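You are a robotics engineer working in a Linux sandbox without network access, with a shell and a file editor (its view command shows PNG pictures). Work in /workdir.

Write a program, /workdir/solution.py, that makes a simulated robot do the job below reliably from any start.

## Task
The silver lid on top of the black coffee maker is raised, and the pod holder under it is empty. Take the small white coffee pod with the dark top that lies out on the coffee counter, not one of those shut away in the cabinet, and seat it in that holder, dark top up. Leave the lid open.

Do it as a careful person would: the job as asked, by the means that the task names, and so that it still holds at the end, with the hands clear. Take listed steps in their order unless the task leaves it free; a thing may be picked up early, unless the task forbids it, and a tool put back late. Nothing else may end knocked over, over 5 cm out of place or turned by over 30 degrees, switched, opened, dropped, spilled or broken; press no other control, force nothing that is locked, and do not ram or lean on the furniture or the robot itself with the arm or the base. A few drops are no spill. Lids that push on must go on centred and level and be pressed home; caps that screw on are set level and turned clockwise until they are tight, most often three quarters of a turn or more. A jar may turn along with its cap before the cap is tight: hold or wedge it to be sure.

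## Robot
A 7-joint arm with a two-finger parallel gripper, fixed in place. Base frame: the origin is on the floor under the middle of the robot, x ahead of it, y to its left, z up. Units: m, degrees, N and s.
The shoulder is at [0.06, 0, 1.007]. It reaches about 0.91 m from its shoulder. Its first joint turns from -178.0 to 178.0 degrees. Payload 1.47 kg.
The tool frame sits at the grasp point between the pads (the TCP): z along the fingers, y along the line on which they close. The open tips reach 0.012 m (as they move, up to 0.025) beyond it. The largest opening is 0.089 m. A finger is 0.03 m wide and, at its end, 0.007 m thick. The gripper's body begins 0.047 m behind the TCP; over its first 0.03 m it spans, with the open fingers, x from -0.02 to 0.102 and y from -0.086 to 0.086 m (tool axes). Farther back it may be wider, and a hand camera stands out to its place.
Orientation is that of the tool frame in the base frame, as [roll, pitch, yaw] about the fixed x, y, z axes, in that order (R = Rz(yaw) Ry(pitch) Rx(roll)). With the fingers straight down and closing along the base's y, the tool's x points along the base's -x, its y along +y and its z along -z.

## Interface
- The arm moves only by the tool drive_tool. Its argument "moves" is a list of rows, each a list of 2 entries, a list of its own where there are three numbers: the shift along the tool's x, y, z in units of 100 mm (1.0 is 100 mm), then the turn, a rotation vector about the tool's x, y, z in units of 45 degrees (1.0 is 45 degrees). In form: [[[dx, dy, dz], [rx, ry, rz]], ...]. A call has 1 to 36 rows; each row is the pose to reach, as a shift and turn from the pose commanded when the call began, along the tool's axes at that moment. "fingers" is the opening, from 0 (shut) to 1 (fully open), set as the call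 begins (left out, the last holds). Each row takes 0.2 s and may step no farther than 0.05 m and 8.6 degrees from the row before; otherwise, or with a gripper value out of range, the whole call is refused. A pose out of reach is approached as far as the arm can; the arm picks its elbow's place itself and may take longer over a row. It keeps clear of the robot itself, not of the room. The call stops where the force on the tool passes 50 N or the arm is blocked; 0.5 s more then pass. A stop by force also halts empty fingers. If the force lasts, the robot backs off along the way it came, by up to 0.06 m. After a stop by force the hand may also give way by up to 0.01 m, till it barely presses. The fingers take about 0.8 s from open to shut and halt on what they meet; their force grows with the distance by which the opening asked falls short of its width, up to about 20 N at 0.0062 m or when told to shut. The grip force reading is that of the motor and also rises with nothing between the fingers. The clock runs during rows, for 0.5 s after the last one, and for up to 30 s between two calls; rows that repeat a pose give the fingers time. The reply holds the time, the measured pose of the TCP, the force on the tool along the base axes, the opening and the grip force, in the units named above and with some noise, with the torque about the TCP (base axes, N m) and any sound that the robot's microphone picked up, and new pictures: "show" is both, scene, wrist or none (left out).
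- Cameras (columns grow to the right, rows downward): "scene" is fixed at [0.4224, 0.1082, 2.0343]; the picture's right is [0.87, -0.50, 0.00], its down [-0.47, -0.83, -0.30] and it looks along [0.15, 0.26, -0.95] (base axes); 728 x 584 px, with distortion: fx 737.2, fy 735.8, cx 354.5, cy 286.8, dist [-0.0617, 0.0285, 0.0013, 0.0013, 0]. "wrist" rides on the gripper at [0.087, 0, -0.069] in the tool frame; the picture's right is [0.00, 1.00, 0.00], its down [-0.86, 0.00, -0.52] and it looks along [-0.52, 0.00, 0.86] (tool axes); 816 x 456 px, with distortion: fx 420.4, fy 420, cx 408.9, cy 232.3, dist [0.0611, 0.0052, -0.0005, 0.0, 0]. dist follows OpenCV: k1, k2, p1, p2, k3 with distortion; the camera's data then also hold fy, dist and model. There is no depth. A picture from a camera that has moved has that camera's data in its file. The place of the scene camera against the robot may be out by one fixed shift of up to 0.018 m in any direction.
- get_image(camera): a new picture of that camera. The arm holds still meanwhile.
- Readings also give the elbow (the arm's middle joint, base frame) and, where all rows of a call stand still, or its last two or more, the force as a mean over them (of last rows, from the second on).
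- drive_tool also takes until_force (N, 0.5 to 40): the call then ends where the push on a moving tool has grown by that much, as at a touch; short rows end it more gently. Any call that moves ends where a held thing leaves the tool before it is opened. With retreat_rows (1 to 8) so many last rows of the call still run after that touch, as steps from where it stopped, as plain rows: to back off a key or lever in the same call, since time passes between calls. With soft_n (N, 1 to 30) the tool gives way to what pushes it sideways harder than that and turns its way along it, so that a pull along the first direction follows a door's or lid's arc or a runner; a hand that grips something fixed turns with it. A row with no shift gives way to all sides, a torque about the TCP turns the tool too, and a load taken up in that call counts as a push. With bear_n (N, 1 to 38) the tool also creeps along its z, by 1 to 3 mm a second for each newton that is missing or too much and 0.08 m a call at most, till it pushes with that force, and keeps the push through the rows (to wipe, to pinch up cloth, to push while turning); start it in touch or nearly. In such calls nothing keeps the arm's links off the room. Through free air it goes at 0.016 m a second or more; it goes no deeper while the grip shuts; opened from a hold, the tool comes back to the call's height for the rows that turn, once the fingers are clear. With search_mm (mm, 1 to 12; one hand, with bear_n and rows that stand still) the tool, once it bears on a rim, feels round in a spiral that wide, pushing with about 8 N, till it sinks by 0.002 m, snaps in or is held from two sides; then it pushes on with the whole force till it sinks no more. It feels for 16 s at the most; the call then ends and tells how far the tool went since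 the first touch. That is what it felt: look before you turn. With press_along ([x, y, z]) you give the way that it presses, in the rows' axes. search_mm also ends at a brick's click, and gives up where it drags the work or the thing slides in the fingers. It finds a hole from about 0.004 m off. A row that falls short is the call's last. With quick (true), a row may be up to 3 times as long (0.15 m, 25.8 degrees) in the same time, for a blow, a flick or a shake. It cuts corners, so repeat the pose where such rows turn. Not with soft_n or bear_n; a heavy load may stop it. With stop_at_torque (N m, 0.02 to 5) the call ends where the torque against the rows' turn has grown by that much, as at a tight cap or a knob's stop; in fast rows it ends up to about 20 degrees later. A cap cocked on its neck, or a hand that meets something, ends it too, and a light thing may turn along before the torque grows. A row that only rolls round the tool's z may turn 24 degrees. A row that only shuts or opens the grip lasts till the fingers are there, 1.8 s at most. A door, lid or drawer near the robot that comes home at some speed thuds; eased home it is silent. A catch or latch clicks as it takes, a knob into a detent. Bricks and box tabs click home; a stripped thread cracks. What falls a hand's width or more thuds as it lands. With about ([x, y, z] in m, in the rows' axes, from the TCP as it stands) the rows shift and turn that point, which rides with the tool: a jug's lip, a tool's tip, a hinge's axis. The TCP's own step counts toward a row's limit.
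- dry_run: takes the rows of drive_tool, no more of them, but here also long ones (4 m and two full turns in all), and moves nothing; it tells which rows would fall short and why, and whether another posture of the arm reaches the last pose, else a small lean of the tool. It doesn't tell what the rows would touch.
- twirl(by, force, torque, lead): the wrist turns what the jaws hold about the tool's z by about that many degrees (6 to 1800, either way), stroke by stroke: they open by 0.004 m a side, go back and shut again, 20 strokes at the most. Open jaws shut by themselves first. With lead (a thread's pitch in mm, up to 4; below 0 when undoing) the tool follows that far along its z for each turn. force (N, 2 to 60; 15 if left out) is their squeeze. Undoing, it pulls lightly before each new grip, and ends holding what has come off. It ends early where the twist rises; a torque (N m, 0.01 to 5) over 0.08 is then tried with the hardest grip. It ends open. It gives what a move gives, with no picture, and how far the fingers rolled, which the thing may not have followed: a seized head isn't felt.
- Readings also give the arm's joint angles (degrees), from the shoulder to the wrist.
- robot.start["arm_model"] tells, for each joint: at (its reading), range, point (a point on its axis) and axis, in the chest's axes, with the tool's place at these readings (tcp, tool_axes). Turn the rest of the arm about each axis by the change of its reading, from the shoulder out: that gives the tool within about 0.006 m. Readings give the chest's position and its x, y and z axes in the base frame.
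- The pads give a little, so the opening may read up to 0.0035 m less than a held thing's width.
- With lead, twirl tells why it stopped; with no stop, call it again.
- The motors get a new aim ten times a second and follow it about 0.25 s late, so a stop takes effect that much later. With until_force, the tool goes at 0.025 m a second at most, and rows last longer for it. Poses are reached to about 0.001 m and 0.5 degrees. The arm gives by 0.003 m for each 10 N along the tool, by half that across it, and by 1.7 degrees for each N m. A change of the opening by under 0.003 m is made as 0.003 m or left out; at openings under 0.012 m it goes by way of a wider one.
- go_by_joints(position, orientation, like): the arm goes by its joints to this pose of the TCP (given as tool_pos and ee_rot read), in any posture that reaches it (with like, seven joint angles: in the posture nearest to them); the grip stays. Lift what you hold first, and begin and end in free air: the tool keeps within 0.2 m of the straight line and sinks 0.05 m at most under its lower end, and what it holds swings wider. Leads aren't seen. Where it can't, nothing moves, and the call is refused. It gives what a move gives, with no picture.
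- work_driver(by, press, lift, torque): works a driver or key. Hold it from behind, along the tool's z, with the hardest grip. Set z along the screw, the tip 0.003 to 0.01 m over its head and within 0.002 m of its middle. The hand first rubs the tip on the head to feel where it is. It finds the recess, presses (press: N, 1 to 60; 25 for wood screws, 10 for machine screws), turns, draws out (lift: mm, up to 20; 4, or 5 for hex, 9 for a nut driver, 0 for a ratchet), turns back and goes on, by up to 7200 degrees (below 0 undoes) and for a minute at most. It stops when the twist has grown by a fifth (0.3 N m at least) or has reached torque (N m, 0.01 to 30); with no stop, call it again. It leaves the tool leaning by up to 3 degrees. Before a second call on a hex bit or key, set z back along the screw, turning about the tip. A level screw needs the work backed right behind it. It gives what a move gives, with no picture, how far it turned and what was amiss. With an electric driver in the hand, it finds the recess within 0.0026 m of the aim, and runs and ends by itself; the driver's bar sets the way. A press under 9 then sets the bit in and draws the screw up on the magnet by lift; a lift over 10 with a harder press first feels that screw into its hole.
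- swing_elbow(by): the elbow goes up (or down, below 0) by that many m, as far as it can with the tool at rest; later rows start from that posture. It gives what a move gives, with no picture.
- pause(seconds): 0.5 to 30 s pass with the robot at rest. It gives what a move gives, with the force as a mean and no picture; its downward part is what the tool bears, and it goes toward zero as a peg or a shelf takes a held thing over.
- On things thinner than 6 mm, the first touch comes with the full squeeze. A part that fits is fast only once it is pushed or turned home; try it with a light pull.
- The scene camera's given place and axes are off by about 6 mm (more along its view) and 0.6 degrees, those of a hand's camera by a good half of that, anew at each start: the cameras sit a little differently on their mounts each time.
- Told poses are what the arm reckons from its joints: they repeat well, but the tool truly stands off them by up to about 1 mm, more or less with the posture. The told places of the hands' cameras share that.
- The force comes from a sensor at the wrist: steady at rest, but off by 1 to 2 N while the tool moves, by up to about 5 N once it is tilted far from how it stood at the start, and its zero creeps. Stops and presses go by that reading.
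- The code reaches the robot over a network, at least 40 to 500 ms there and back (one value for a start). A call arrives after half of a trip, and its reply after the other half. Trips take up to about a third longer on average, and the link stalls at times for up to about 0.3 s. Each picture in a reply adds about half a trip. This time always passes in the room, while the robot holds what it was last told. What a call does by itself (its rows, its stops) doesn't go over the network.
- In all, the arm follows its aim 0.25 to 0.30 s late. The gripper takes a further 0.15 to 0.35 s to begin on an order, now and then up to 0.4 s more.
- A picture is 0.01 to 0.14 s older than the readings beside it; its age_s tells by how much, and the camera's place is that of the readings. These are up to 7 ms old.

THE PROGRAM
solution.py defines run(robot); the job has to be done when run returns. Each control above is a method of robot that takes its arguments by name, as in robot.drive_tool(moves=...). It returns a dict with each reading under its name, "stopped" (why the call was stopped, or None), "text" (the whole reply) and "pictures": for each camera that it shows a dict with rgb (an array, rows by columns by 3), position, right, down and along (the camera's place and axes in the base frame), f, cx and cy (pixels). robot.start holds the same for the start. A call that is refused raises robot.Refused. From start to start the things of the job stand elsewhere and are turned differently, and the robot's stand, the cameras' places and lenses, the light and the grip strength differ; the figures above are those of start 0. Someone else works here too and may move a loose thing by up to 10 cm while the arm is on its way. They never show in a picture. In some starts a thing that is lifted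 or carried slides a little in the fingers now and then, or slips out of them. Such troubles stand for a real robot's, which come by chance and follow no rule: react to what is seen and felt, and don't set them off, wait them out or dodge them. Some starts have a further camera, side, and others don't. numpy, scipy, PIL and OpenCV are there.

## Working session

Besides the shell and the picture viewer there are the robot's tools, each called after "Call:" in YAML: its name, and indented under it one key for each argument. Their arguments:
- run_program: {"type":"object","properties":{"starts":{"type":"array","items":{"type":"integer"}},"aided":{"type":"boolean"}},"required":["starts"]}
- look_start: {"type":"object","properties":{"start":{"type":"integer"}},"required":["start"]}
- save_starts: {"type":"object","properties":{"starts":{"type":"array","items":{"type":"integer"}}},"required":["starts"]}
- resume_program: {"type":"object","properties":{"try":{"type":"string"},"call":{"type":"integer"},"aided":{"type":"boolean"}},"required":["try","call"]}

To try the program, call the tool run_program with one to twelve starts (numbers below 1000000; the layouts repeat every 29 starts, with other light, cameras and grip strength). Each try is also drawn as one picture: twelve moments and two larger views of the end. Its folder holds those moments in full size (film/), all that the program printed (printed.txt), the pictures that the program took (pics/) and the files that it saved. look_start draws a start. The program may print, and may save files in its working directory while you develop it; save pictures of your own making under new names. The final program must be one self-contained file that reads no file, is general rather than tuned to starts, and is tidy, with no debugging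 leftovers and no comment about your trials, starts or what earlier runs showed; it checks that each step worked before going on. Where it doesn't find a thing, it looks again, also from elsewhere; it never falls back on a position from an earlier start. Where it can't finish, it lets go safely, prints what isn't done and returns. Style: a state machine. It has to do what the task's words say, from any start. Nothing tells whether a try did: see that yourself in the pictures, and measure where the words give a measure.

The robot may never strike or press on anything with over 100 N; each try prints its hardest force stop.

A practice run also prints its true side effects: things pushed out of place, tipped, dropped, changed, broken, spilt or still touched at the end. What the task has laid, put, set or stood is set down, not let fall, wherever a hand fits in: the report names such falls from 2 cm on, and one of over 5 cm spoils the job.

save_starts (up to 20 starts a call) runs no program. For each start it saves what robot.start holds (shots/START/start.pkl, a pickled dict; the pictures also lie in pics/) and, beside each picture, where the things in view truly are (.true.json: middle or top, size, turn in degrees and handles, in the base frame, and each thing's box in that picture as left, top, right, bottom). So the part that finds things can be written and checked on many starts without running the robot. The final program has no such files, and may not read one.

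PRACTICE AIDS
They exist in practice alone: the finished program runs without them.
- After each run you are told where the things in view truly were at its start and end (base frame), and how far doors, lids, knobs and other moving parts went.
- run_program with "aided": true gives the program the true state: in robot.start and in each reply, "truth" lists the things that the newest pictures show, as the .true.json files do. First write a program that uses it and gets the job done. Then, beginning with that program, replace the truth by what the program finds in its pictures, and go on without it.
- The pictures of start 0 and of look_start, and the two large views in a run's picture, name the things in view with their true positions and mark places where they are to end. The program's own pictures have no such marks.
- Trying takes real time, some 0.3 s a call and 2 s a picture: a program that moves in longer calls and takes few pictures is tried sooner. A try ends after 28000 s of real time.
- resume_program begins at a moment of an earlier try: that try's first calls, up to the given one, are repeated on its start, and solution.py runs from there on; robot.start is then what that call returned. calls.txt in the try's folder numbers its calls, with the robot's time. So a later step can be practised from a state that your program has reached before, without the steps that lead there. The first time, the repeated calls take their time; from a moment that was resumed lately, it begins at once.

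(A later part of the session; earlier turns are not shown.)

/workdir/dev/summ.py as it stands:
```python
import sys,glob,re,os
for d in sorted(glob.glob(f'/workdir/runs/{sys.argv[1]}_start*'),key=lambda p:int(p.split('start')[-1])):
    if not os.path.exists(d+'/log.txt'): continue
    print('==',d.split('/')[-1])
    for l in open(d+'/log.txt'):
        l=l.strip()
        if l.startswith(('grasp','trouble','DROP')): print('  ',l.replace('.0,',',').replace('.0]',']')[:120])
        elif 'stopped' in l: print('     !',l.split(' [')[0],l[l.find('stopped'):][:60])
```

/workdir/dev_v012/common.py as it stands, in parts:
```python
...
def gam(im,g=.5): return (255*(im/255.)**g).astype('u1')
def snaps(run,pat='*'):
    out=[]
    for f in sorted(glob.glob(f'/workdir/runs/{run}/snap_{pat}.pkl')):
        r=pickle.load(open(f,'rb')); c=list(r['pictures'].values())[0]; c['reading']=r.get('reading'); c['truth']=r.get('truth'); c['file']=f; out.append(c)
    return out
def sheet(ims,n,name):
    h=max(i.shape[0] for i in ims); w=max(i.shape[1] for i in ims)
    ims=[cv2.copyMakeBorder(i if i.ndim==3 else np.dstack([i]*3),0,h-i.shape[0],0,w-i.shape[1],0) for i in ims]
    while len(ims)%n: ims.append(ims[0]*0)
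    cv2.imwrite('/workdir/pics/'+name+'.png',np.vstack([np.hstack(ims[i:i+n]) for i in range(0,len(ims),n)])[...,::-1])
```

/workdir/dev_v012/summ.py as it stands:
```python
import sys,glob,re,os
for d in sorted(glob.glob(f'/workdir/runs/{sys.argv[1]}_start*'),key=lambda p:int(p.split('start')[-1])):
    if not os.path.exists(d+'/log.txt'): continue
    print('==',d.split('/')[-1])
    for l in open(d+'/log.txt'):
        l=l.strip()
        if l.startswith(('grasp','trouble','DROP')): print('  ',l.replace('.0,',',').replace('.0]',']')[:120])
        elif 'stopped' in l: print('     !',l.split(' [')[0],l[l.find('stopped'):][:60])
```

Call:
run_program:
  starts: [0,4,10,2,5,7]
  aided: true

```text
start 0: the program ran to its end; ended at 635 s after 392 calls; force stops 0; side effects: none; picture: runs/013_start0/film.png
truly, at the start (base frame, m): coffee pod middle [0.472, 0.158, 0.926], turned -158.0 degrees; pod holder top [0.652, 0.365, 1.2], turned -45.0 degrees; toothpick jar middle [0.311, 0.269, 0.953], turned -45.0 degrees; oven light switch middle [0.436, -0.021, 0.828], slid to -0.0 (shut 0.0, open 0.014); front left burner knob middle [0.486, -0.073, 0.838], turned to 0.0 degrees (shut 0.0, open 200.0); front left burner grate middle [0.656, -0.006, 0.932], turned -45.0 degrees
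truly, at the end (base frame, m): coffee pod middle [0.443, 0.151, 0.93], turned 92.0 degrees; pod holder top [0.652, 0.365, 1.2], turned -45.0 degrees; toothpick jar middle [0.311, 0.269, 0.953], turned -45.0 degrees; coffee stop key middle [0.496, 0.411, 1.239], slid to -0.0 (shut 0.0, open 0.003); cup key middle [0.475, 0.432, 1.239], slid to -0.0 (shut 0.0, open 0.003); front left burner grate middle [0.656, -0.006, 0.932], turned -45.0 degrees; filter drawer middle [0.531, 0.457, 1.177], slid to 0.0 (shut 0.0, open 0.125); pot key middle [0.454, 0.454, 1.239], slid to -0.0 (shut 0.0, open 0.003); tall mug middle [0.226, 0.38, 0.974], turned -107.0 degrees; mug middle [0.341, 0.447, 0.961], turned -70.0 degrees; coffee carafe middle [0.538, 0.462, 1.011], turned 55.0 degrees; drying mat middle [0.286, 0.428, 0.911], turned -50.0 degrees; coffee maker middle [0.636, 0.46, 1.086], turned -45.0 degrees; back left burner grate middle [0.815, 0.153, 0.932], turned -45.0 degrees; pod lid middle [0.691, 0.412, 1.323], turned to 85.0 degrees (shut 0.0, open 85.0); water tank middle [0.77, 0.431, 1.102], turned -45.0 degrees
truly, parts that move: oven light switch slides from 0 (shut) to 14 (open) mm: -0 at the start, -0 to -0 on the way, -0 at the end; front left burner knob turns from 0 (shut) to 200 (open) degrees: 0 at the start, 0 to 0 on the way, 0 at the end; coffee stop key slides from 0 (shut) to 3 (open) mm: -0 at the start, -0 to -0 on the way, -0 at the end; cup key slides from 0 (shut) to 3 (open) mm: -0 at the start, -0 to -0 on the way, -0 at the end; pot key slides from 0 (shut) to 3 (open) mm: -0 at the start, -0 to -0 on the way, -0 at the end; filter drawer slides from 0 (shut) to 125 (open) mm: 0 at the start, 0 to 0 on the way, 0 at the end; pod lid turns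 from 0 (shut) to 85 (open) degrees: 85 at the start, 85 to 85 on the way, 85 at the end; oven timer dial turns from 0 (shut) to 270 (open) degrees: 0 at the start, 0 to 0 on the way, 0 at the end
Not done: the pod is not seated in the holder, because the pod was no longer seen in its place.
['approach[the pod was no longer seen in its place]', 'approach[the pod was no longer seen in its place]', 'approach[the pod was no longer seen in its place]', 'approach[the pod was no longer seen in its place]', 'approach[the pod was no longer seen in its place]', 'approach[the pod was no longer seen in its place]', 'approach[the pod was no longer seen in its place]', 'approach[the pod was no longer seen in its place]', 'approach[the pod was no longer seen in its place]', 'approach[the pod was no longer seen in its place]', 'approach[the pod was no longer seen in its place]', 'approach[the pod was no longer seen in its place]', 'approach[the pod was no longer seen in its place]', 'approach[the pod was no longer seen in its place]', 'approach[the pod was no longer seen in its place]', 'approach[the pod was no longer seen in its place]', 'approach[the pod was no longer seen in its place]', 'approach[the pod was no longer seen in its place]', 'approach[the pod was no longer seen in its place]', 'give_up[the pod was no longer seen in its place]'] 10

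start 4: the program ran to its end; ended at 64 s after 42 calls; force stops 0; side effects: none; picture: runs/013_start4/film.png
truly, at the start (base frame, m): coffee pod middle [0.161, 0.627, 0.926], turned -11.0 degrees; pod holder top [0.203, 0.819, 1.2], turned 0.0 degrees
truly, at the end (base frame, m): coffee pod middle [0.171, 0.856, 0.952], turned -142.0 degrees; pod holder top [0.203, 0.819, 1.2], turned 0.0 degrees; pod lid middle [0.197, 0.88, 1.323], turned to 85.0 degrees (shut 0.0, open 85.0); coffee stop key middle [0.06, 0.742, 1.239], slid to -0.0 (shut 0.0, open 0.003); cup key middle [0.03, 0.742, 1.239], slid to -0.0 (shut 0.0, open 0.003); pot key middle [0.0, 0.742, 1.239], slid to -0.0 (shut 0.0, open 0.003); filter drawer middle [0.052, 0.798, 1.177], slid to 0.0 (shut 0.0, open 0.125); coffee maker middle [0.124, 0.875, 1.086], turned 0.0 degrees; water tank middle [0.24, 0.949, 1.102], turned 0.0 degrees; coffee carafe middle [0.054, 0.807, 1.011], turned 100.0 degrees; jar scraper middle [0.217, 0.985, 1.627], turned 0.0 degrees; oven timer dial middle [0.498, 0.918, 1.113], turned to 0.0 degrees (shut 0.0, open 270.0); coffee measure middle [-0.11, 0.915, 1.136], turned 0.0 degrees; house rules magnet middle [-0.191, 0.55, 1.455], turned 90.0 degrees
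truly, parts that move: coffee stop key slides from 0 (shut) to 3 (open) mm: -0 at the start, -0 to -0 on the way, -0 at the end; cup key slides from 0 (shut) to 3 (open) mm: -0 at the start, -0 to -0 on the way, -0 at the end; pot key slides from 0 (shut) to 3 (open) mm: -0 at the start, -0 to -0 on the way, -0 at the end; filter drawer slides from 0 (shut) to 125 (open) mm: 0 at the start, 0 to 0 on the way, 0 at the end; pod lid turns from 0 (shut) to 85 (open) degrees: 85 at the start, 85 to 85 on the way, 85 at the end; oven timer dial turns from 0 (shut) to 270 (open) degrees: 0 at the start, 0 to 0 on the way, 0 at the end; oven light switch slides from 0 (shut) to 14 (open) mm: -0 at the start, -0 to -0 on the way, -0 at the end; front left burner knob turns from 0 (shut) to 200 (open) degrees: 0 at the start, 0 to 0 on the way, 0 at the end
Not done: the pod is not seated in the holder, because the hand has no way to the pod.
['find_pod[the hand has no way to the pod]', 'give_up[the hand has no way to the pod]'] 0

start 10: the program ran to its end; ended at 69 s after 39 calls; force stops 0; side effects: none; picture: runs/013_start10/film.png
truly, at the start (base frame, m): coffee pod middle [0.574, 0.264, 0.926], turned 179.0 degrees; pod holder top [0.723, 0.436, 1.2], turned -45.0 degrees; toothpick jar middle [0.382, 0.339, 0.953], turned -45.0 degrees; oven light switch middle [0.507, 0.05, 0.828], slid to -0.0 (shut 0.0, open 0.014)
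truly, at the end (base frame, m): coffee pod middle [0.781, 0.362, 0.935], turned 152.0 degrees; pod holder top [0.723, 0.436, 1.2], turned -45.0 degrees; pod lid middle [0.761, 0.483, 1.323], turned to 85.0 degrees (shut 0.0, open 85.0); coffee stop key middle [0.567, 0.482, 1.239], slid to -0.0 (shut 0.0, open 0.003); cup key middle [0.546, 0.503, 1.239], slid to -0.0 (shut 0.0, open 0.003); pot key middle [0.524, 0.524, 1.239], slid to -0.0 (shut 0.0, open 0.003); filter drawer middle [0.601, 0.528, 1.177], slid to 0.0 (shut 0.0, open 0.125); coffee maker middle [0.706, 0.531, 1.086], turned -45.0 degrees; water tank middle [0.841, 0.501, 1.102], turned -45.0 degrees; coffee carafe middle [0.609, 0.533, 1.011], turned 55.0 degrees; basting spoon middle [0.789, 0.627, 1.624], turned -45.0 degrees; jar scraper middle [0.85, 0.543, 1.627], turned -45.0 degrees; oven timer dial middle [1.001, 0.297, 1.113], turned to 0.0 degrees (shut 0.0, open 270.0); wide turner middle [0.699, 0.687, 1.629], turned -45.0 degrees; house rules magnet middle [0.254, 0.524, 1.455], turned 45.0 degrees
truly, parts that move: oven light switch slides from 0 (shut) to 14 (open) mm: -0 at the start, -0 to -0 on the way, -0 at the end; coffee stop key slides from 0 (shut) to 3 (open) mm: -0 at the start, -0 to -0 on the way, -0 at the end; cup key slides from 0 (shut) to 3 (open) mm: -0 at the start, -0 to -0 on the way, -0 at the end; pot key slides from 0 (shut) to 3 (open) mm: -0 at the start, -0 to -0 on the way, -0 at the end; filter drawer slides from 0 (shut) to 125 (open) mm: 0 at the start, 0 to 0 on the way, 0 at the end; pod lid turns from 0 (shut) to 85 (open) degrees: 85 at the start, 85 to 85 on the way, 85 at the end; oven timer dial turns from 0 (shut) to 270 (open) degrees: 0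 at the start, 0 to 0 on the way, 0 at the end; front left burner knob turns from 0 (shut) to 200 (open) degrees: 0 at the start, 0 to 0 on the way, 0 at the end
Not done: the pod is not seated in the holder, because the hand has no way to the pod.
['find_pod[the hand has no way to the pod]', 'give_up[the hand has no way to the pod]'] 0

start 2: the program ran to its end; ended at 190 s after 112 calls; force stops 0; side effects: pod was dropped, not set down; picture: runs/013_start2/film.png
truly, at the start (base frame, m): coffee pod middle [0.474, 0.257, 0.926], turned -113.0 degrees; pod holder top [0.723, 0.365, 1.2], turned -45.0 degrees; toothpick jar middle [0.382, 0.269, 0.953], turned -45.0 degrees; oven light switch middle [0.507, -0.021, 0.828], slid to -0.0 (shut 0.0, open 0.014)
truly, at the end (base frame, m): coffee pod middle [0.723, 0.362, 1.216], turned -72.0 degrees; pod holder top [0.723, 0.365, 1.2], turned -45.0 degrees; coffee stop key middle [0.567, 0.411, 1.239], slid to -0.0 (shut 0.0, open 0.003); cup key middle [0.546, 0.432, 1.239], slid to -0.0 (shut 0.0, open 0.003); pot key middle [0.524, 0.454, 1.239], slid to -0.0 (shut 0.0, open 0.003); filter drawer middle [0.601, 0.457, 1.177], slid to 0.0 (shut 0.0, open 0.125); toothpick jar middle [0.382, 0.269, 0.953], turned -45.0 degrees; pod lid middle [0.761, 0.412, 1.323], turned to 85.0 degrees (shut 0.0, open 85.0); house rules magnet middle [0.254, 0.453, 1.455], turned 45.0 degrees; tall mug middle [0.296, 0.38, 0.974], turned -107.0 degrees
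truly, parts that move: oven light switch slides from 0 (shut) to 14 (open) mm: -0 at the start, -0 to -0 on the way, -0 at the end; coffee stop key slides from 0 (shut) to 3 (open) mm: -0 at the start, -0 to -0 on the way, -0 at the end; cup key slides from 0 (shut) to 3 (open) mm: -0 at the start, -0 to -0 on the way, -0 at the end; pot key slides from 0 (shut) to 3 (open) mm: -0 at the start, -0 to -0 on the way, -0 at the end; filter drawer slides from 0 (shut) to 125 (open) mm: 0 at the start, 0 to 0 on the way, 0 at the end; pod lid turns from 0 (shut) to 85 (open) degrees: 85 at the start, 85 to 85 on the way, 85 at the end; oven timer dial turns from 0 (shut) to 270 (open) degrees: 0 at the start, 0 to 0 on the way, 0 at the end; front left burner knob turns from 0 (shut) to 200 (open) degrees: 0 at the start, 0 to 0 on the way, 0 at the end
The pod is seated in the holder, dark top up.
['set_down[the pod could not be turned]', 'set_down[the pod could not be turned]'] 1

start 5: the program ran to its end; ended at 113 s after 200 calls; force stops 0; side effects: none; picture: runs/013_start5/film.png
truly, at the start (base frame, m): coffee pod middle [0.495, 0.173, 0.926], turned -108.0 degrees; pod holder top [0.758, 0.4, 1.2], turned -45.0 degrees; toothpick jar middle [0.417, 0.304, 0.953], turned -45.0 degrees
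truly, at the end (base frame, m): coffee pod middle [0.707, 0.392, 0.952], turned -115.0 degrees; pod holder top [0.758, 0.4, 1.2], turned -45.0 degrees; pod lid middle [0.797, 0.447, 1.323], turned to 85.0 degrees (shut 0.0, open 85.0); coffee stop key middle [0.602, 0.447, 1.239], slid to -0.0 (shut 0.0, open 0.003); cup key middle [0.581, 0.468, 1.239], slid to -0.0 (shut 0.0, open 0.003); pot key middle [0.56, 0.489, 1.239], slid to -0.0 (shut 0.0, open 0.003); filter drawer middle [0.637, 0.492, 1.177], slid to 0.0 (shut 0.0, open 0.125); coffee maker middle [0.742, 0.496, 1.086], turned -45.0 degrees; water tank middle [0.876, 0.466, 1.102], turned -45.0 degrees; coffee carafe middle [0.644, 0.497, 1.011], turned 55.0 degrees; basting spoon middle [0.824, 0.591, 1.624], turned -45.0 degrees; oven timer dial middle [1.037, 0.262, 1.113], turned to 0.0 degrees (shut 0.0, open 270.0); wide turner middle [0.734, 0.652, 1.629], turned -45.0 degrees; house rules magnet middle [0.289, 0.488, 1.455], turned 45.0 degrees
truly, parts that move: coffee stop key slides from 0 (shut) to 3 (open) mm: -0 at the start, -0 to -0 on the way, -0 at the end; cup key slides from 0 (shut) to 3 (open) mm: -0 at the start, -0 to -0 on the way, -0 at the end; pot key slides from 0 (shut) to 3 (open) mm: -0 at the start, -0 to -0 on the way, -0 at the end; filter drawer slides from 0 (shut) to 125 (open) mm: 0 at the start, 0 to 0 on the way, 0 at the end; pod lid turns from 0 (shut) to 85 (open) degrees: 85 at the start, 85 to 85 on the way, 85 at the end; oven timer dial turns from 0 (shut) to 270 (open) degrees: 0 at the start, 0 to 0 on the way, 0 at the end; oven light switch slides from 0 (shut) to 14 (open) mm: -0 at the start, -0 to -0 on the way, -0 at the end; front left burner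 knob turns from 0 (shut) to 200 (open) degrees: 0 at the start, 0 to 0 on the way, 0 at the end
Not done: the pod is not seated in the holder, because the hand has no way to the pod.
['approach[the pod was no longer seen in its place]', 'find_pod[the hand has no way to the pod]', 'give_up[the hand has no way to the pod]'] 0

start 7: the program ran to its end; ended at 659 s after 416 calls; force stops 0; side effects: none; picture: runs/013_start7/film.png
truly, at the start (base frame, m): coffee pod middle [0.511, 0.215, 0.926], turned -146.0 degrees; pod holder top [0.723, 0.436, 1.2], turned -45.0 degrees; oven light switch middle [0.507, 0.05, 0.828], slid to -0.0 (shut 0.0, open 0.014); toothpick jar middle [0.382, 0.339, 0.953], turned -45.0 degrees
truly, at the end (base frame, m): coffee pod middle [0.516, 0.222, 0.93], turned 147.0 degrees; pod holder top [0.723, 0.436, 1.2], turned -45.0 degrees; toothpick jar middle [0.382, 0.339, 0.953], turned -45.0 degrees; coffee stop key middle [0.567, 0.482, 1.239], slid to -0.0 (shut 0.0, open 0.003); cup key middle [0.546, 0.503, 1.239], slid to -0.0 (shut 0.0, open 0.003); front left burner grate middle [0.727, 0.065, 0.932], turned -45.0 degrees; oven light switch middle [0.507, 0.05, 0.828], slid to -0.0 (shut 0.0, open 0.014); filter drawer middle [0.601, 0.528, 1.177], slid to 0.0 (shut 0.0, open 0.125); pot key middle [0.524, 0.524, 1.239], slid to -0.0 (shut 0.0, open 0.003); tall mug middle [0.296, 0.451, 0.974], turned -107.0 degrees; mug middle [0.412, 0.518, 0.961], turned -70.0 degrees; front left burner knob middle [0.556, -0.002, 0.838], turned to 0.0 degrees (shut 0.0, open 200.0); coffee carafe middle [0.609, 0.533, 1.011], turned 55.0 degrees; drying mat middle [0.357, 0.499, 0.911], turned -50.0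 degrees; back left burner knob middle [0.614, -0.06, 0.838], turned to 0.0 degrees (shut 0.0, open 200.0); coffee maker middle [0.706, 0.531, 1.086], turned -45.0 degrees
truly, parts that move: oven light switch slides from 0 (shut) to 14 (open) mm: -0 at the start, -0 to -0 on the way, -0 at the end; coffee stop key slides from 0 (shut) to 3 (open) mm: -0 at the start, -0 to -0 on the way, -0 at the end; cup key slides from 0 (shut) to 3 (open) mm: -0 at the start, -0 to -0 on the way, -0 at the end; pot key slides from 0 (shut) to 3 (open) mm: -0 at the start, -0 to -0 on the way, -0 at the end; filter drawer slides from 0 (shut) to 125 (open) mm: 0 at the start, 0 to 0 on the way, 0 at the end; pod lid turns from 0 (shut) to 85 (open) degrees: 85 at the start, 85 to 85 on the way, 85 at the end; oven timer dial turns from 0 (shut) to 270 (open) degrees: 0 at the start, 0 to 0 on the way, 0 at the end; front left burner knob turns from 0 (shut) to 200 (open) degrees: 0 at the start, 0 to 0 on the way, 0 at the end
Not done: the pod is not seated in the holder, because the pod was no longer seen in its place.
['grip[the pod slipped out of the fingers]', 'set_down[the pod could not be turned]', 'approach[the pod was no longer seen in its place]', 'approach[the pod was no longer seen in its place]', 'approach[the pod was no longer seen in its place]', 'approach[the pod was no longer seen in its place]', 'approach[the pod was no longer seen in its place]', 'approach[the pod was no longer seen in its place]', 'approach[the pod was no longer seen in its place]', 'approach[the hand did not get to the pod]', 'approach[the pod was no longer seen in its place]', 'approach[the pod was no longer seen in its place]', 'approach[the pod was no longer seen in its place]', 'approach[the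 pod was no longer seen in its place]', 'approach[the hand did not get to the pod]', 'approach[the pod was no longer seen in its place]', 'approach[the pod was no longer seen in its place]', 'give_up[the pod was no longer seen in its place]'] 12
```

```bash
cd /workdir/dev && python3 summ.py 013 | awk '/^==/{n=0} {n++; if(n<=16) print}' | cut -c1-110
```

```text
== 013_start0
   grasp [17, -275] lean 0  by 36 34 sq
   DROP at [-10, -180, 1166]
   grasp [23, -136] lean 180  by -12 22 sq -> [8, -293] -49 104
     ! 41 t 67.9 stopped in row 12: the force on the tool changed by as much 
   grasp [9, -305] lean 77 130 by -50 104 sq -> [-13, -311] -49 104
   grasp [4, -300] lean 77 128 by -52 104 sq -> [-13, -311] -49 104
   trouble: the pod was no longer seen in its place
   grasp [4, -301] lean 77 128 by -52 104 sq -> [-13, -311] -49 104
   trouble: the pod was no longer seen in its place
   grasp [4, -300] lean 77 126 by -54 104 sq -> [-13, -312] -49 104
   grasp [3, -297] lean 77 133 by -47 104 sq -> [-13, -311] -49 104
   grasp [3, -298] lean 77 133 by -47 104 sq -> [-13, -311] -49 104
   grasp [3, -297] lean 77 133 by -47 104 sq -> [-13, -311] -49 104
   trouble: the pod was no longer seen in its place
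   grasp [4, -298] lean 77 131 by -49 104 sq -> [-13, -311] -49 104
== 013_start2
   grasp [-101, -252] lean 0  by 46 34 sq
   DROP at [-10, -180, 1166]
   grasp [13, -334] lean 77 -174 by 6 22 sq -> [7, -295] -52 104
     ! 38 t 63.0 stopped in row 12: the held thing left the tool; the command
   trouble: the pod could not be turned
   grasp [-3, -336] lean 0  by 9 34 sq
   DROP at [-10, -180, 1266]
   grasp [-44, -110] lean 77 -167 by 13 35 sq -> [4, -296] -52 104
     ! 69 t 115.3 stopped in row 16: the held thing left the tool; the command
   trouble: the pod could not be turned
   grasp [61, -295] lean 77 -26 by -26 104 sq -> [-0, -312] -2 22
     ! 86 t 150.0 stopped in row 13: the force on the tool changed by as much 
   grasp [-0, -299] lean 0  by 3 34 sq
== 013_start4
   grasp [-42, -192] lean 0  by -2 19 sq
   DROP at [-11, -179, 1266]
   trouble: the hand has no way to the pod
   trouble: the hand has no way to the pod
== 013_start5
   grasp [-29, -347] lean 0  by 14 25 sq
   DROP at [-10, -179, 1199]
   grasp [43, 14] lean 77 -86 by -3 22 ASKEW -> [0, -308] 0 22
   trouble: the pod was no longer seen in its place
   trouble: the hand has no way to the pod
   trouble: the hand has no way to the pod
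== 013_start7
   grasp [1, -308] lean 0  by 2 31 sq
   DROP at [-10, -180, 1032]
   grasp [-2, -133] lean 0  by 0 31 sq
   trouble: the pod slipped out of the fingers
   grasp [-3, -102] lean 77 -1 by 1 35 ASKEW -> [-41, -206] -13 35
   grasp [-47, -194] lean 77 -13 by -13 70 sq -> [-36, -184] -13 70
   grasp [-41, -198] lean 77 -8 by -8 70 sq -> [-36, -184] -13 70
   grasp [-38, -201] lean 77 1 by 1 70 sq -> [-36, -184] -13 70
   grasp [-40, -202] lean 77 -8 by -8 50 sq -> [-37, -237] -14 50
   grasp [-40, -252] lean 77 -10 by -10 88 sq -> [0, -203] 9 22
     ! 189 t 232.4 stopped in row 8: the held thing left the tool; the commande
   trouble: the pod could not be turned
   grasp [-37, -269] lean 77 -9 by -9 88 sq -> [0, -203] 9 22
   trouble: the pod was no longer seen in its place
   grasp [-37, -268] lean 77 145 by -35 104 sq -> [-12, -312] -45 104
== 013_start10
   grasp [9, -227] lean 0  by -18 31 sq
   DROP at [-10, -179, 1266]
   trouble: the hand has no way to the pod
   trouble: the hand has no way to the pod
```

```bash
cd /workdir && grep -n "" runs/013_start0/log.txt | sed -n '/DROP/,$p' | grep -v "find_standing\|fit_top\|calibrate" | sed -n '14,75p' | cut -c1-190; echo; grep -A12 "^GRIP" runs/013_start2/log.txt | grep -v "^      \|snap" | sed -n '12,50p' | cut -c1-230
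```

```text
71:APPROACH
72:   30 t 49.3 [0.515, 0.2147, 1.0988] [179.7, -68.1, 33.9] F [-0.3, -0.1, 0.0] gap 0.0888 0.1 q [7, -24, 22, 138, 116, 11, -111] elb [-0.02, 0.01, 1.29] 
73:   31 snap 8 wrist []
75:      find_toppled (('Pod', [0.5714, 0.2536, 0.9265], 180, 0), 0.9641) 0.2s
76:   32 t 52.2 [0.5503, 0.2397, 0.984] [179.7, -68.2, 33.9] F [0.1, -0.4, 0.1] gap 0.0699 0.1 q [-13, -6, 38, 135, 154, 21, -156] elb [0.08, 0.03, 1.3] 
77:   33 t 54.9 [0.565, 0.2482, 0.9386] [179.8, -68.1, 33.8] F [0.1, -0.4, 0.0] gap 0.0699 0.1 q [-13, 4, 38, 133, 163, 25, -171] elb [0.13, 0.02, 1.3] 
78:GRIP
79:   34 t 55.8 [0.5644, 0.2498, 0.9386] [179.7, -68.1, 33.9] F [0.2, -0.3, -0.1] gap 0.0699 0.0 q [-13, 4, 38, 133, 164, 25, -171] elb [0.13, 0.02, 1.3] 
80:   35 t 57.9 [0.5645, 0.2498, 0.9386] [179.7, -68.1, 33.9] F [0.2, -0.4, -0.1] gap 0.044 19.7 q [-13, 4, 38, 133, 164, 25, -171] elb [0.13, 0.02, 1.3] 
81:   36 t 59.4 [0.55, 0.239, 0.9841] [179.7, -68.1, 34.0] F [0.1, -0.5, -0.3] gap 0.044 19.2 q [-12, -6, 38, 135, 154, 21, -155] elb [0.08, 0.03, 1.3] 
82:SET_DOWN
83:   37 dry every row is in reach
84:   38 t 63.4 [0.452, 0.151, 0.9911] [179.9, 14.1, -3.1] F [0.3, 0.1, -0.3] gap 0.044 19.5 q [-24, 0, 42, 111, 5, 82, 20] elb [0.11, 0.02, 1.3] 
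85:PUT_BACK
86:   39 dry every row is in reach
87:   40 t 64.5 [0.4522, 0.1511, 0.9908] [179.9, 14.1, -3.0] F [0.0, -0.2, 0.1] gap 0.044 19.1 q [-24, 1, 42, 111, 5, 82, 20] elb [0.11, 0.01, 1.3] 
88:   41 t 67.9 [0.451, 0.1499, 0.9466] [179.9, 14.1, -3.5] F [0.1, -0.2, 0.7] gap 0.044 19.5 q [-23, 2, 42, 116, 4, 75, 21] elb [0.12, 0.01, 1.3] stopped in row 12: the force on the tool ch
89:BACK_OFF
90:   42 t 70.0 [0.451, 0.1499, 0.9466] [179.9, 14.1, -3.5] F [0.0, -0.4, 0.0] gap 0.0699 0.1 q [-23, 2, 42, 116, 4, 75, 21] elb [0.12, 0.01, 1.3] 
91:   43 t 72.3 [0.4515, 0.15, 1.106] [-180.0, 14.0, -3.5] F [0.0, -0.2, -0.4] gap 0.0699 0.1 q [-22, 1, 40, 92, 5, 101, 22] elb [0.11, 0.02, 1.3] 
92:FIND_POD
93:   44 t 76.8 [0.4493, 0.0031, 1.14] [179.8, -56.8, 90.5] F [0.3, -0.4, -0.2] gap 0.0888 0.0 q [-22, -6, -7, 109, 49, 106, -118] elb [0.08, -0.01, 1.3] 
94:   45 snap 9 wrist [([0.442, 0.142, 0.93], 77)]
102:      find_toppled (('Pod', [0.4438, 0.1417, 0.93], 77, 176), 0.9704) 0.5s
103:      find_toppled (('Pod', [0.4487, 0.0141, 0.935], 77, 154), 0.5265) 0.5s
104:      find_toppled (('Pod', [0.7265, 0.3445, 0.956], 77, -119), 0.4879) 0.2s
105:   46 dry would fall short: row 4 (row 4: the arm would meet the robot's body; short by 0.032 m and 0.0 degrees; another
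106:   47 dry would fall short: row 4 (row 4: the arm would meet the robot's body; short by 0.032 m and 0.0 degrees; another
107:   48 dry would fall short: row 1 (row 1: the arm would meet the robot's body; short by 0.006 m and 3.0 degrees; another
108:   49 dry would fall short: row 1 (row 1: the arm would meet the robot's body; short by 0.006 m and 3.0 degrees; another
109:   50 dry would fall short: row 1 (row 1: the arm would meet the robot's body; short by 0.006 m and 3.0 degrees; another
110:   51 dry would fall short: row 1 (row 1: the arm would meet the robot's body; short by 0.006 m and 3.0 degrees; another
111:   52 dry every row is in reach
112:   grasp [9.0, -305.0] lean 77 130 by -50 104 sq -> [-13.0, -311.0] -49 104
113:APPROACH
114:   53 t 84.5 [0.4255, 0.1432, 1.1041] [-179.8, 14.0, -4.3] F [-0.1, -0.3, 0.0] gap 0.0888 0.0 q [-28, -7, 43, 98, 9, 100, 18] elb [0.08, 0.03, 1.3] 
115:   54 snap 10 wrist [([0.442, 0.142, 0.93], 77)]
117:      find_toppled (('Pod', [0.4398, 0.1437, 0.93], 77, -174), 0.8338) 0.2s
118:   55 t 87.3 [0.4227, 0.1423, 0.9884] [-179.7, 14.2, 6.0] F [0.0, -0.1, 0.1] gap 0.0699 0.0 q [-26, -7, 43, 117, 8, 82, 9] elb [0.08, 0.03, 1.3] 
119:   56 t 89.8 [0.4224, 0.1417, 0.9445] [-179.7, 14.2, 6.0] F [-0.3, -0.4, -0.1] gap 0.0697 0.0 q [-25, -4, 43, 122, 6, 75, 10] elb [0.09, 0.02, 1.3] 
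120:GRIP
121:   57 t 90.7 [0.4224, 0.1416, 0.9437] [-179.7, 14.1, 6.0] F [-0.1, -0.3, 0.1] gap 0.0699 0.1 q [-25, -4, 43, 122, 6, 74, 10] elb [0.09, 0.02, 1.3] 
122:   58 t 93.3 [0.4224, 0.1417, 0.944] [180.0, 13.7, 5.9] F [0.1, -0.3, -0.2] gap 0.0473 19.4 q [-25, -4, 43, 123, 6, 74, 10] elb [0.09, 0.03, 1.3] 
123:   59 t 94.8 [0.4225, 0.1417, 0.9889] [179.8, 14.2, 5.8] F [0.1, -0.2, -0.4] gap 0.0473 19.0 q [-24, -6, 42, 117, 7, 82, 9] elb [0.08, 0.03, 1.3] 
124:SET_DOWN
125:   60 dry every row is in reach
126:   61 t 96.1 [0.4233, 0.153, 0.9893] [-179.8, 14.0, -3.4] F [0.2, -0.2, -0.3] gap 0.0473 19.5 q [-25, -6, 42, 117, 10, 81, 18] elb [0.08, 0.03, 1.3] 
127:PUT_BACK
128:   62 dry every row is in reach
129:   63 t 97.4 [0.4233, 0.1529, 0.9893] [-179.8, 14.0, -3.3] F [0.0, -0.4, -0.3] gap 0.0473 19.1 q [-25, -6, 42, 117, 10, 81, 18] elb [0.08, 0.03, 1.3] 
130:   64 t 100.5 [0.4238, 0.1519, 0.9441] [-179.8, 14.0, -3.3] F [0.2, -0.1, -0.4] gap 0.0473 19.1 q [-24, -4, 43, 122, 8, 74, 18] elb [0.09, 0.03, 1.3] 
131:BACK_OFF
132:   65 t 102.4 [0.4238, 0.1518, 0.9441] [179.7, 14.3, -3.4] F [-0.1, -0.2, 0.0] gap 0.0699 0.0 q [-24, -3, 43, 122, 8, 74, 19] elb [0.09, 0.02, 1.3] 
133:   66 t 104.9 [0.4237, 0.1516, 1.1048] [179.8, 14.0, -3.5] F [0.1, -0.3, -0.3] gap 0.0699 0.1 q [-28, -7, 43, 98, 9, 100, 19] elb [0.08, 0.03, 1.3] 
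134:FIND_POD
135:   67 t 109.4 [0.4488, 0.003, 1.1401] [179.4, -56.9, 91.0] F [0.1, -0.3, -0.2] gap 0.0888 0.0 q [-21, -6, -8, 109, 49, 106, -118] elb [0.08, -0.01, 1.3] 
136:   68 snap 11 wrist [([0.443, 0.148, 0.93], 77)]
144:      find_toppled (('Pod', [0.4428, 0.1485, 0.93], 77, 173), 0.9967) 0.5s
145:      find_toppled (('Pod', [0.762, 0.272, 0.935], 77, -47), 0.5454) 0.5s
146:      find_toppled (('Pod', [0.7176, 0.3364, 0.956], 77, -118), 0.4717) 0.2s
147:   69 dry every row is in reach
148:   grasp [4.0, -300.0] lean 77 128 by -52 104 sq -> [-13.0, -311.0] -49 104

BACK_OFF
   26 t 41.5 [0.5897, 0.2434, 1.1664] [179.7, -35.3, 66.0] F [-0.3, -0.2, -0.1] gap 0.0705 0.1 q [4, 2, 12, 93, 29, 63, -58] elb [0.12, 0.02, 1.3] 
--
GRIP
   34 t 56.4 [0.4843, 0.098, 0.942] [-179.4, -68.0, 54.5] F [-1.3, -0.8, 0.1] gap 0.0699 0.1 q [-10, -12, 1, 153, 95, 57, -137] elb [0.05, 0.0, 1.3] 
   35 t 58.5 [0.4844, 0.0979, 0.942] [-179.4, -68.0, 54.5] F [-1.2, -0.9, 0.2] gap 0.0477 16.0 q [-10, -12, 1, 153, 95, 57, -137] elb [0.05, 0.0, 1.3] 
   36 t 60.0 [0.4743, 0.0832, 0.9869] [-179.4, -67.9, 54.4] F [-1.2, -0.8, -0.1] gap 0.0477 16.2 q [-12, -20, -1, 153, 87, 59, -128] elb [0.01, 0.01, 1.3] 
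SET_DOWN
   37 dry every row is in reach
   38 t 63.0 [0.5065, 0.1301, 0.9951] [-169.7, -11.1, 9.7] F [-0.4, 0.0, -0.3] gap 0.0411 0.1 q [-29, -13, 38, 126, 22, 55, -13] elb [0.05, 0.04, 1.3] stopped in row 12: the held thing left the tool; the commanded pose is now the 
   trouble: the pod could not be turned
BACK_OFF
   39 t 64.9 [0.5066, 0.1301, 0.9951] [-169.7, -11.1, 9.8] F [-0.2, -0.2, -0.2] gap 0.0705 0.0 q [-29, -13, 38, 126, 22, 55, -13] elb [0.05, 0.04, 1.3] 
   40 t 67.0 [0.4838, 0.097, 1.1023] [-169.7, -11.1, 9.8] F [0.0, 0.0, -0.2] gap 0.0705 0.0 q [-29, -20, 30, 115, 23, 74, -15] elb [0.02, 0.05, 1.3] 
FIND_POD
   41 t 70.6 [0.5198, 0.0023, 1.1403] [179.7, -56.8, 90.3] F [-0.7, -0.5, -0.2] gap 0.0888 0.0 q [-25, 6, -1, 96, 51, 104, -114] elb [0.13, -0.04, 1.29] 
--
GRIP
   50 t 80.4 [0.4815, 0.1234, 0.9542] [179.6, -55.9, 54.7] F [-1.0, -0.5, 0.0] gap 0.0699 0.1 q [-21, -20, 22, 152, 89, 48, -120] elb [0.02, 0.04, 1.3] 
   51 t 82.5 [0.4817, 0.1228, 0.9548] [179.6, -55.9, 54.7] F [-0.7, -0.7, 0.2] gap 0.0471 16.0 q [-21, -20, 21, 152, 89, 48, -120] elb [0.02, 0.04, 1.3] 
   52 t 84.0 [0.4734, 0.1137, 0.9977] [-179.8, -56.1, 54.1] F [-0.7, -0.7, 0.0] gap 0.0471 16.4 q [-21, -27, 18, 151, 81, 53, -110] elb [-0.02, 0.05, 1.29] 
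CARRY
   53 dry every row is in reach
   54 t 87.5 [0.5909, 0.2432, 1.2663] [-179.8, -55.8, 46.1] F [-0.7, -0.4, -0.4] gap 0.0471 15.7 q [-22, -12, 35, 102, 48, 45, -52] elb [0.05, 0.04, 1.3] 
   55 t 88.4 [0.5904, 0.2437, 1.2659] [179.8, -59.4, 46.1] F [-0.8, -0.3, -0.2] gap 0.0471 16.6 q [-20, -14, 34, 105, 54, 42, -57] elb [0.05, 0.04, 1.3] 
   DROP at [-10.0, -180.0, 1266.0]
   56 t 90.3 [0.5902, 0.2439, 1.2671] [179.8, -59.4, 46.2] F [-0.8, -0.8, 0.1] gap 0.0525 0.0 q [-20, -14, 34, 105, 54, 42, -57] elb [0.05, 0.04, 1.3]  heard=thud
   held None ('F', [0.7237, 0.3645], np.float64(-44.8))
BACK_OFF
   57 t 92.2 [0.5902, 0.2439, 1.2672] [179.8, -59.4, 46.2] F [-0.9, -0.7, 0.2] gap 0.0705 0.0 q [-20, -14, 34, 105, 54, 42, -57] elb [0.05, 0.04, 1.3] 
--
GRIP
   65 t 107.2 [0.6043, 0.2954, 0.9439] [-179.8, -55.1, 65.6] F [-0.4, -0.6, 0.1] gap 0.0699 0.0 q [-9, 17, 33, 117, 78, 28, -112] elb [0.19, 0.01, 1.27] 
   66 t 109.8 [0.6043, 0.2955, 0.944] [179.9, -55.0, 65.8] F [-0.6, -0.8, 0.1] gap 0.0471 16.6 q [-9, 17, 33, 117, 78, 28, -112] elb [0.19, 0.01, 1.27] 
   67 t 111.5 [0.5997, 0.2849, 0.9896] [179.9, -54.9, 65.8] F [-0.4, -0.6, -0.4] gap 0.0471 16.1 q [-10, 10, 32, 118, 73, 32, -104] elb [0.16, 0.01, 1.29] 
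SET_DOWN
   68 dry every row is in reach
   69 t 115.3 [0.5247, 0.162, 0.9997] [-176.7, 8.9, -0.7] F [0.1, 0.2, 0.2] gap 0.0411 0.1 q [-4, 10, 23, 99, 2, 79, 19] elb [0.16, 0.01, 1.29] stopped in row 16: the held thing left the tool; the commanded pose is now the measure
   trouble: the pod could not be turned
```

```bash
cd /workdir && for r in 008 009 010 012 013; do for d in runs/${r}_start*; do echo -n "${d#runs/}: "; grep -A2 "^GRIP" $d/log.txt | grep -o "gap 0.04[0-9]* [0-9.]*" | head -3 | tr '\n' ' '; echo; done; done | paste - - | cut -c1-200; grep -n "GRIP_GAP\|set_gap(" runs/010_start10/solution.py | head; grep " dry " runs/013_start5/log.txt | cut -d' ' -f6-22 | sed 's/by 0.[0-9]* m.*//' | sort | uniq -c | sort -rn | head -5; grep "snap\|find_toppled" runs/013_start5/log.txt | sed -n '8,22p'
```

```text
008_start1: gap 0.0475 17.8 	008_start2: gap 0.0471 18.9 
008_start3: gap 0.0473 18.4 	008_start4: gap 0.0471 18.9 
008_start5: gap 0.0476 17.4 	008_start6: gap 0.0471 18.4 
008_start7: 	008_start8: gap 0.0476 18.0 
009_start10: gap 0.0471 18.5 gap 0.0476 17.7 	009_start11: gap 0.0477 18.4 
009_start12: gap 0.0477 16.9 gap 0.0477 18.7 	009_start13: gap 0.0476 18.1 
009_start14: gap 0.0473 18.0 	009_start15: gap 0.0476 18.5 
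009_start16: gap 0.0471 18.3 	009_start17: gap 0.0477 18.4 
009_start18: gap 0.0473 18.3 	009_start19: gap 0.0475 17.9 
009_start7: gap 0.0476 18.0 	009_start9: gap 0.0473 19.8 
010_start10: gap 0.0471 18.0 	010_start12: 
010_start13: gap 0.0476 18.1 	010_start16: gap 0.0477 18.0 
012_start0: gap 0.0475 18.9 	012_start10: gap 0.0471 16.0 gap 0.0471 16.3 
012_start12: gap 0.0477 21.0 	012_start13: gap 0.0476 16.5 
013_start0: gap 0.0475 19.3 gap 0.044 19.7 gap 0.0473 19.4 	013_start10: gap 0.0471 16.2 
013_start2: gap 0.0471 15.9 gap 0.0477 16.0 gap 0.0471 16.0 	013_start4: gap 0.0471 15.9 
013_start5: gap 0.0476 16.0 	013_start7: gap 0.0476 16.4 gap 0.0476 16.8 gap 0.048 28.2 
333:FULL_GAP, APPROACH_GAP, GRIP_GAP, RELEASE_GAP = 0.089, 0.070, 0.043, 0.057
503:    def set_gap(self, gap):
605:        return self.hand.gap > GRIP_GAP + 0.002 and self.hand.reading["grasp_force"] > 3
699:        hand.set_gap(GRIP_GAP)
735:                hand.set_gap(RELEASE_GAP)
763:        hand.set_gap(APPROACH_GAP)
     66 would fall short: row 1, 2, 3, 4, 5 (row 1: the arm is stretched; short by
     65 would fall short: row 1, 2 (row 1: the arm is stretched; short 
      6 would fall short: row 4, 5 (row 4: the arm is stretched; short 
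      4 every row is in reach
      2 would fall short: row 3, 4, 5 (row 3: the arm is stretched; short 
   31 snap 7 wrist [([0.707, 0.392, 0.952], 0)]
   45 snap 8 wrist [([0.707, 0.392, 0.952], 0)]
   59 snap 9 wrist [([0.707, 0.392, 0.952], 0)]
   73 snap 10 wrist [([0.707, 0.392, 0.952], 0)]
   87 snap 11 wrist [([0.707, 0.392, 0.952], 0)]
   101 snap 12 wrist [([0.707, 0.392, 0.952], 0)]
      find_toppled (('Pod', [0.7988, 0.3802, 1.255], 77, -40), 0.8105) 0.2s
   114 snap 13 wrist [([0.707, 0.392, 0.952], 0)]
      find_toppled (('Pod', [0.7859, 0.3634, 1.255], 77, 142), 0.7068) 0.2s
   118 snap 14 wrist [([0.707, 0.392, 0.952], 0)]
   132 snap 15 wrist [([0.707, 0.392, 0.952], 0)]
   146 snap 16 wrist [([0.707, 0.392, 0.952], 0)]
   160 snap 17 wrist [([0.707, 0.392, 0.952], 0)]
   174 snap 18 wrist [([0.707, 0.392, 0.952], 0)]
   188 snap 19 wrist [([0.707, 0.392, 0.952], 0)]
```

```bash
cd /workdir/dev && python3 - <<'E'
from common import *
ims=[]
for run,idx in (('013_start0',(10,12,14)),('013_start5',(7,8,9,10,11)),('013_start4',(8,)),('013_start10',(8,)),('013_start2',(8,14))):
    a=snaps(run)
    for i in idx:
        im=cv2.resize(gam(a[i]['rgb'],.7),None,fx=.5,fy=.5,interpolation=cv2.INTER_AREA); cv2.putText(im,run[4:]+' '+a[i]['file'].split('snap_')[1][:-4],(2,12),0,.4,(0,255,0),1); ims.append(im)
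sheet(ims,4,'t')
E
```

```text
(no output)
```

View /workdir/pics/t.png

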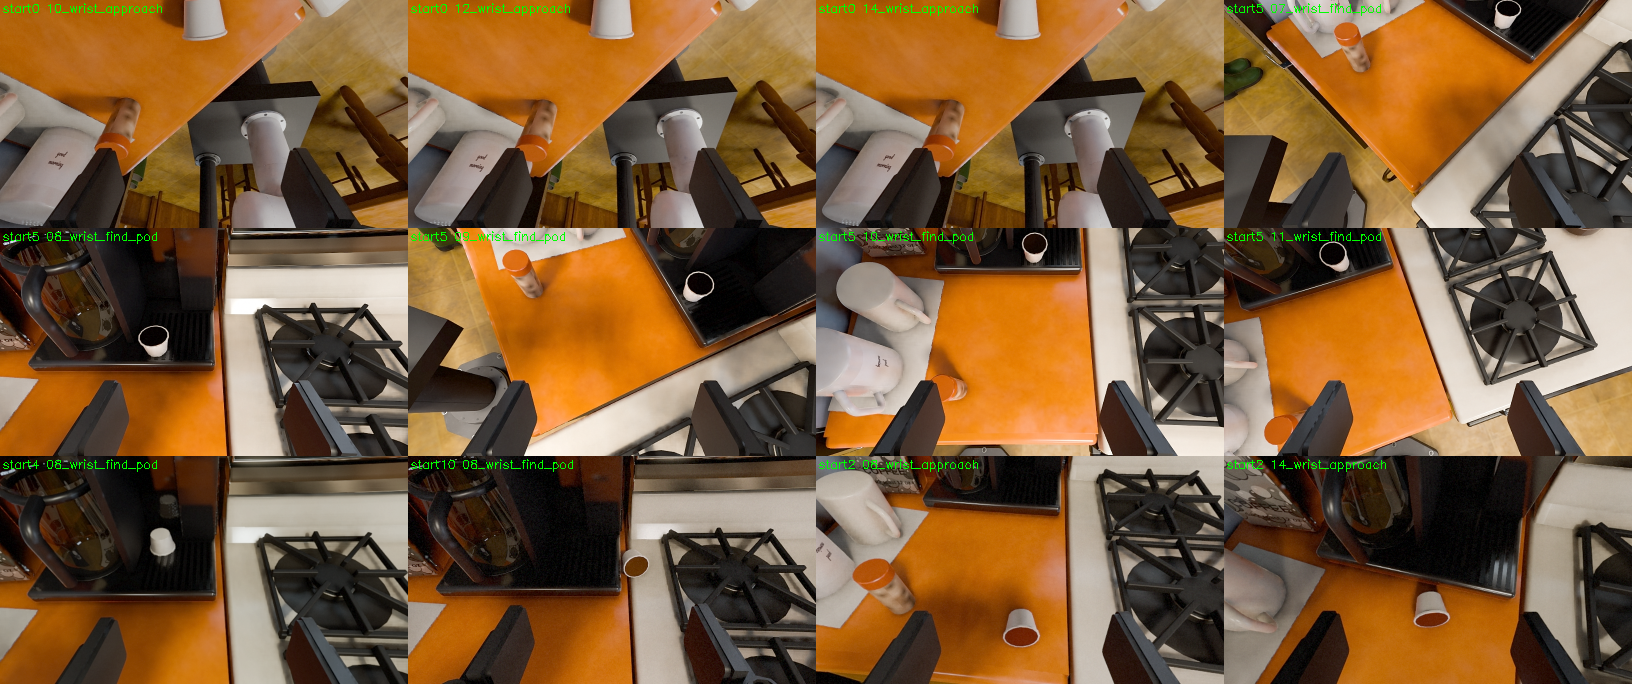

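```bash
cd /workdir && cp solution.py /tmp/sol_drops.py && sed -n 18,24p runs/012_start10/calls.txt | cut -c1-200 && cat > solution.py <<'E'
def run(robot):
    still=[[[0,0,0],[0,0,0]]]
    for gap,n in ((.043,4),(.042,4),(.042,1),(.042,8),(.040,4),(.036,4),(.026,4),(0,4),(.043,4),(.042,4),(.040,4)):
        r=robot.drive_tool(moves=still*n,fingers=gap/.089); p=robot.pause(seconds=1)
        print(gap,n,r['finger_gap'],r['grasp_force'],p['finger_gap'],p['grasp_force'])
        robot.drive_tool(moves=still*4,fingers=.07/.089)
E
grep "find_standing\|fit_top" runs/013_start5/log.txt | sed -n '9,26p' | cut -c1-150
```

```text
18 27.9 s drive_tool
19 28.0 s get_image
20 29.0 s drive_tool
21 31.0 s drive_tool
22 32.4 s drive_tool
23 34.2 s drive_tool
24 36.2 s drive_tool
      fit_top ([0.4952, 0.1731, 0.9425], [0.002, -0.0039, 1.0]) 0.0s
      find_standing (('Pod', [0.4951, 0.1729, 0.9265], 0, 0), 1.0) 0.1s
      fit_top ([0.4953, 0.1726, 0.9433], [0.0067, 0.0004, 1.0]) 0.0s
      find_standing (('Pod', [0.4954, 0.1727, 0.9265], 0, 0), 0.9567) 0.1s
      fit_top None 0.0s
      find_standing (None, 0.0) 0.1s
      fit_top None 0.0s
      find_standing (None, 0.0) 0.1s
      fit_top ([0.7108, 0.405, 0.9602], [-0.0037, 0.0227, 0.9997]) 0.0s
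      find_standing (('Pod', [0.7061, 0.3936, 0.9525], 0, 0), 1.0) 0.1s
      fit_top None 0.0s
      find_standing (None, 0.0) 0.1s
      fit_top None 0.0s
      find_standing (None, 0.0) 0.1s
      fit_top ([0.7087, 0.3975, 0.9637], [0.0169, 0.0208, 0.9996]) 0.0s
      find_standing (('Pod', [0.7065, 0.3928, 0.9525], 0, 0), 1.0) 0.1s
      fit_top None 0.0s
      find_standing (None, 0.0) 0.1s
```

Call:
resume_program:
  try: "012_start10"
  call: 20

```text
start 10: the program ran to its end; ended at 91 s after 33 calls; force stops 0; side effects: none; picture: runs/014_start10/film.png
truly, at the start (base frame, m): coffee pod middle [0.574, 0.264, 0.926], turned 179.0 degrees; pod holder top [0.723, 0.436, 1.2], turned -45.0 degrees; toothpick jar middle [0.382, 0.339, 0.953], turned -45.0 degrees; oven light switch middle [0.507, 0.05, 0.828], slid to -0.0 (shut 0.0, open 0.014)
truly, at the end (base frame, m): coffee pod middle [0.575, 0.265, 0.926], turned 179.0 degrees; pod holder top [0.723, 0.436, 1.2], turned -45.0 degrees; toothpick jar middle [0.382, 0.339, 0.953], turned -45.0 degrees; front left burner grate middle [0.727, 0.065, 0.932], turned -45.0 degrees; oven light switch middle [0.507, 0.05, 0.828], slid to -0.0 (shut 0.0, open 0.014); coffee carafe middle [0.609, 0.533, 1.011], turned 55.0 degrees; front left burner knob middle [0.556, -0.002, 0.838], turned to 0.0 degrees (shut 0.0, open 200.0); mug middle [0.412, 0.518, 0.961], turned -70.0 degrees; drying mat middle [0.357, 0.499, 0.911], turned -50.0 degrees; back left burner grate middle [0.886, 0.224, 0.932], turned -45.0 degrees; tall mug middle [0.296, 0.451, 0.974], turned -107.0 degrees; back left burner knob middle [0.614, -0.06, 0.838], turned to 0.0 degrees (shut 0.0, open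 200.0); filter drawer middle [0.601, 0.528, 1.177], slid to 0.0 (shut 0.0, open 0.125); coffee stop key middle [0.567, 0.482, 1.239], slid to -0.0 (shut 0.0, open 0.003); coffee maker middle [0.706, 0.531, 1.086], turned -45.0 degrees; cup key middle [0.546, 0.503, 1.239], slid to -0.0 (shut 0.0, open 0.003)
truly, parts that move: oven light switch slides from 0 (shut) to 14 (open) mm: -0 at the start, -0 to -0 on the way, -0 at the end; coffee stop key slides from 0 (shut) to 3 (open) mm: -0 at the start, -0 to -0 on the way, -0 at the end; cup key slides from 0 (shut) to 3 (open) mm: -0 at the start, -0 to -0 on the way, -0 at the end; pot key slides from 0 (shut) to 3 (open) mm: -0 at the start, -0 to -0 on the way, -0 at the end; filter drawer slides from 0 (shut) to 125 (open) mm: 0 at the start, 0 to 0 on the way, 0 at the end; pod lid turns from 0 (shut) to 85 (open) degrees: 85 at the start, 85 to 85 on the way, 85 at the end; oven timer dial turns from 0 (shut) to 270 (open) degrees: 0 at the start, 0 to 0 on the way, 0 at the end; front left burner knob turns from 0 (shut) to 200 (open) degrees: 0 at the start, 0 to 0 on the way, 0 at the end
0.043 4 0.0471 18.3 0.0471 17.9
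0.042 4 0.0471 16.3 0.0471 16.3
0.042 1 0.0471 18.6 0.0471 18.4
0.042 8 0.0471 16.1 0.0471 16.1
0.04 4 0.0471 16.7 0.0471 16.4
0.036 4 0.0471 27.2 0.0471 27.2
0.026 4 0.0471 27.9 0.0471 28.6
0 4 0.0471 27.6 0.0471 27.6
0.043 4 0.0471 18.5 0.0471 18.7
0.042 4 0.0471 16.6 0.0471 16.2
0.04 4 0.0471 16.7 0.0471 16.3
```

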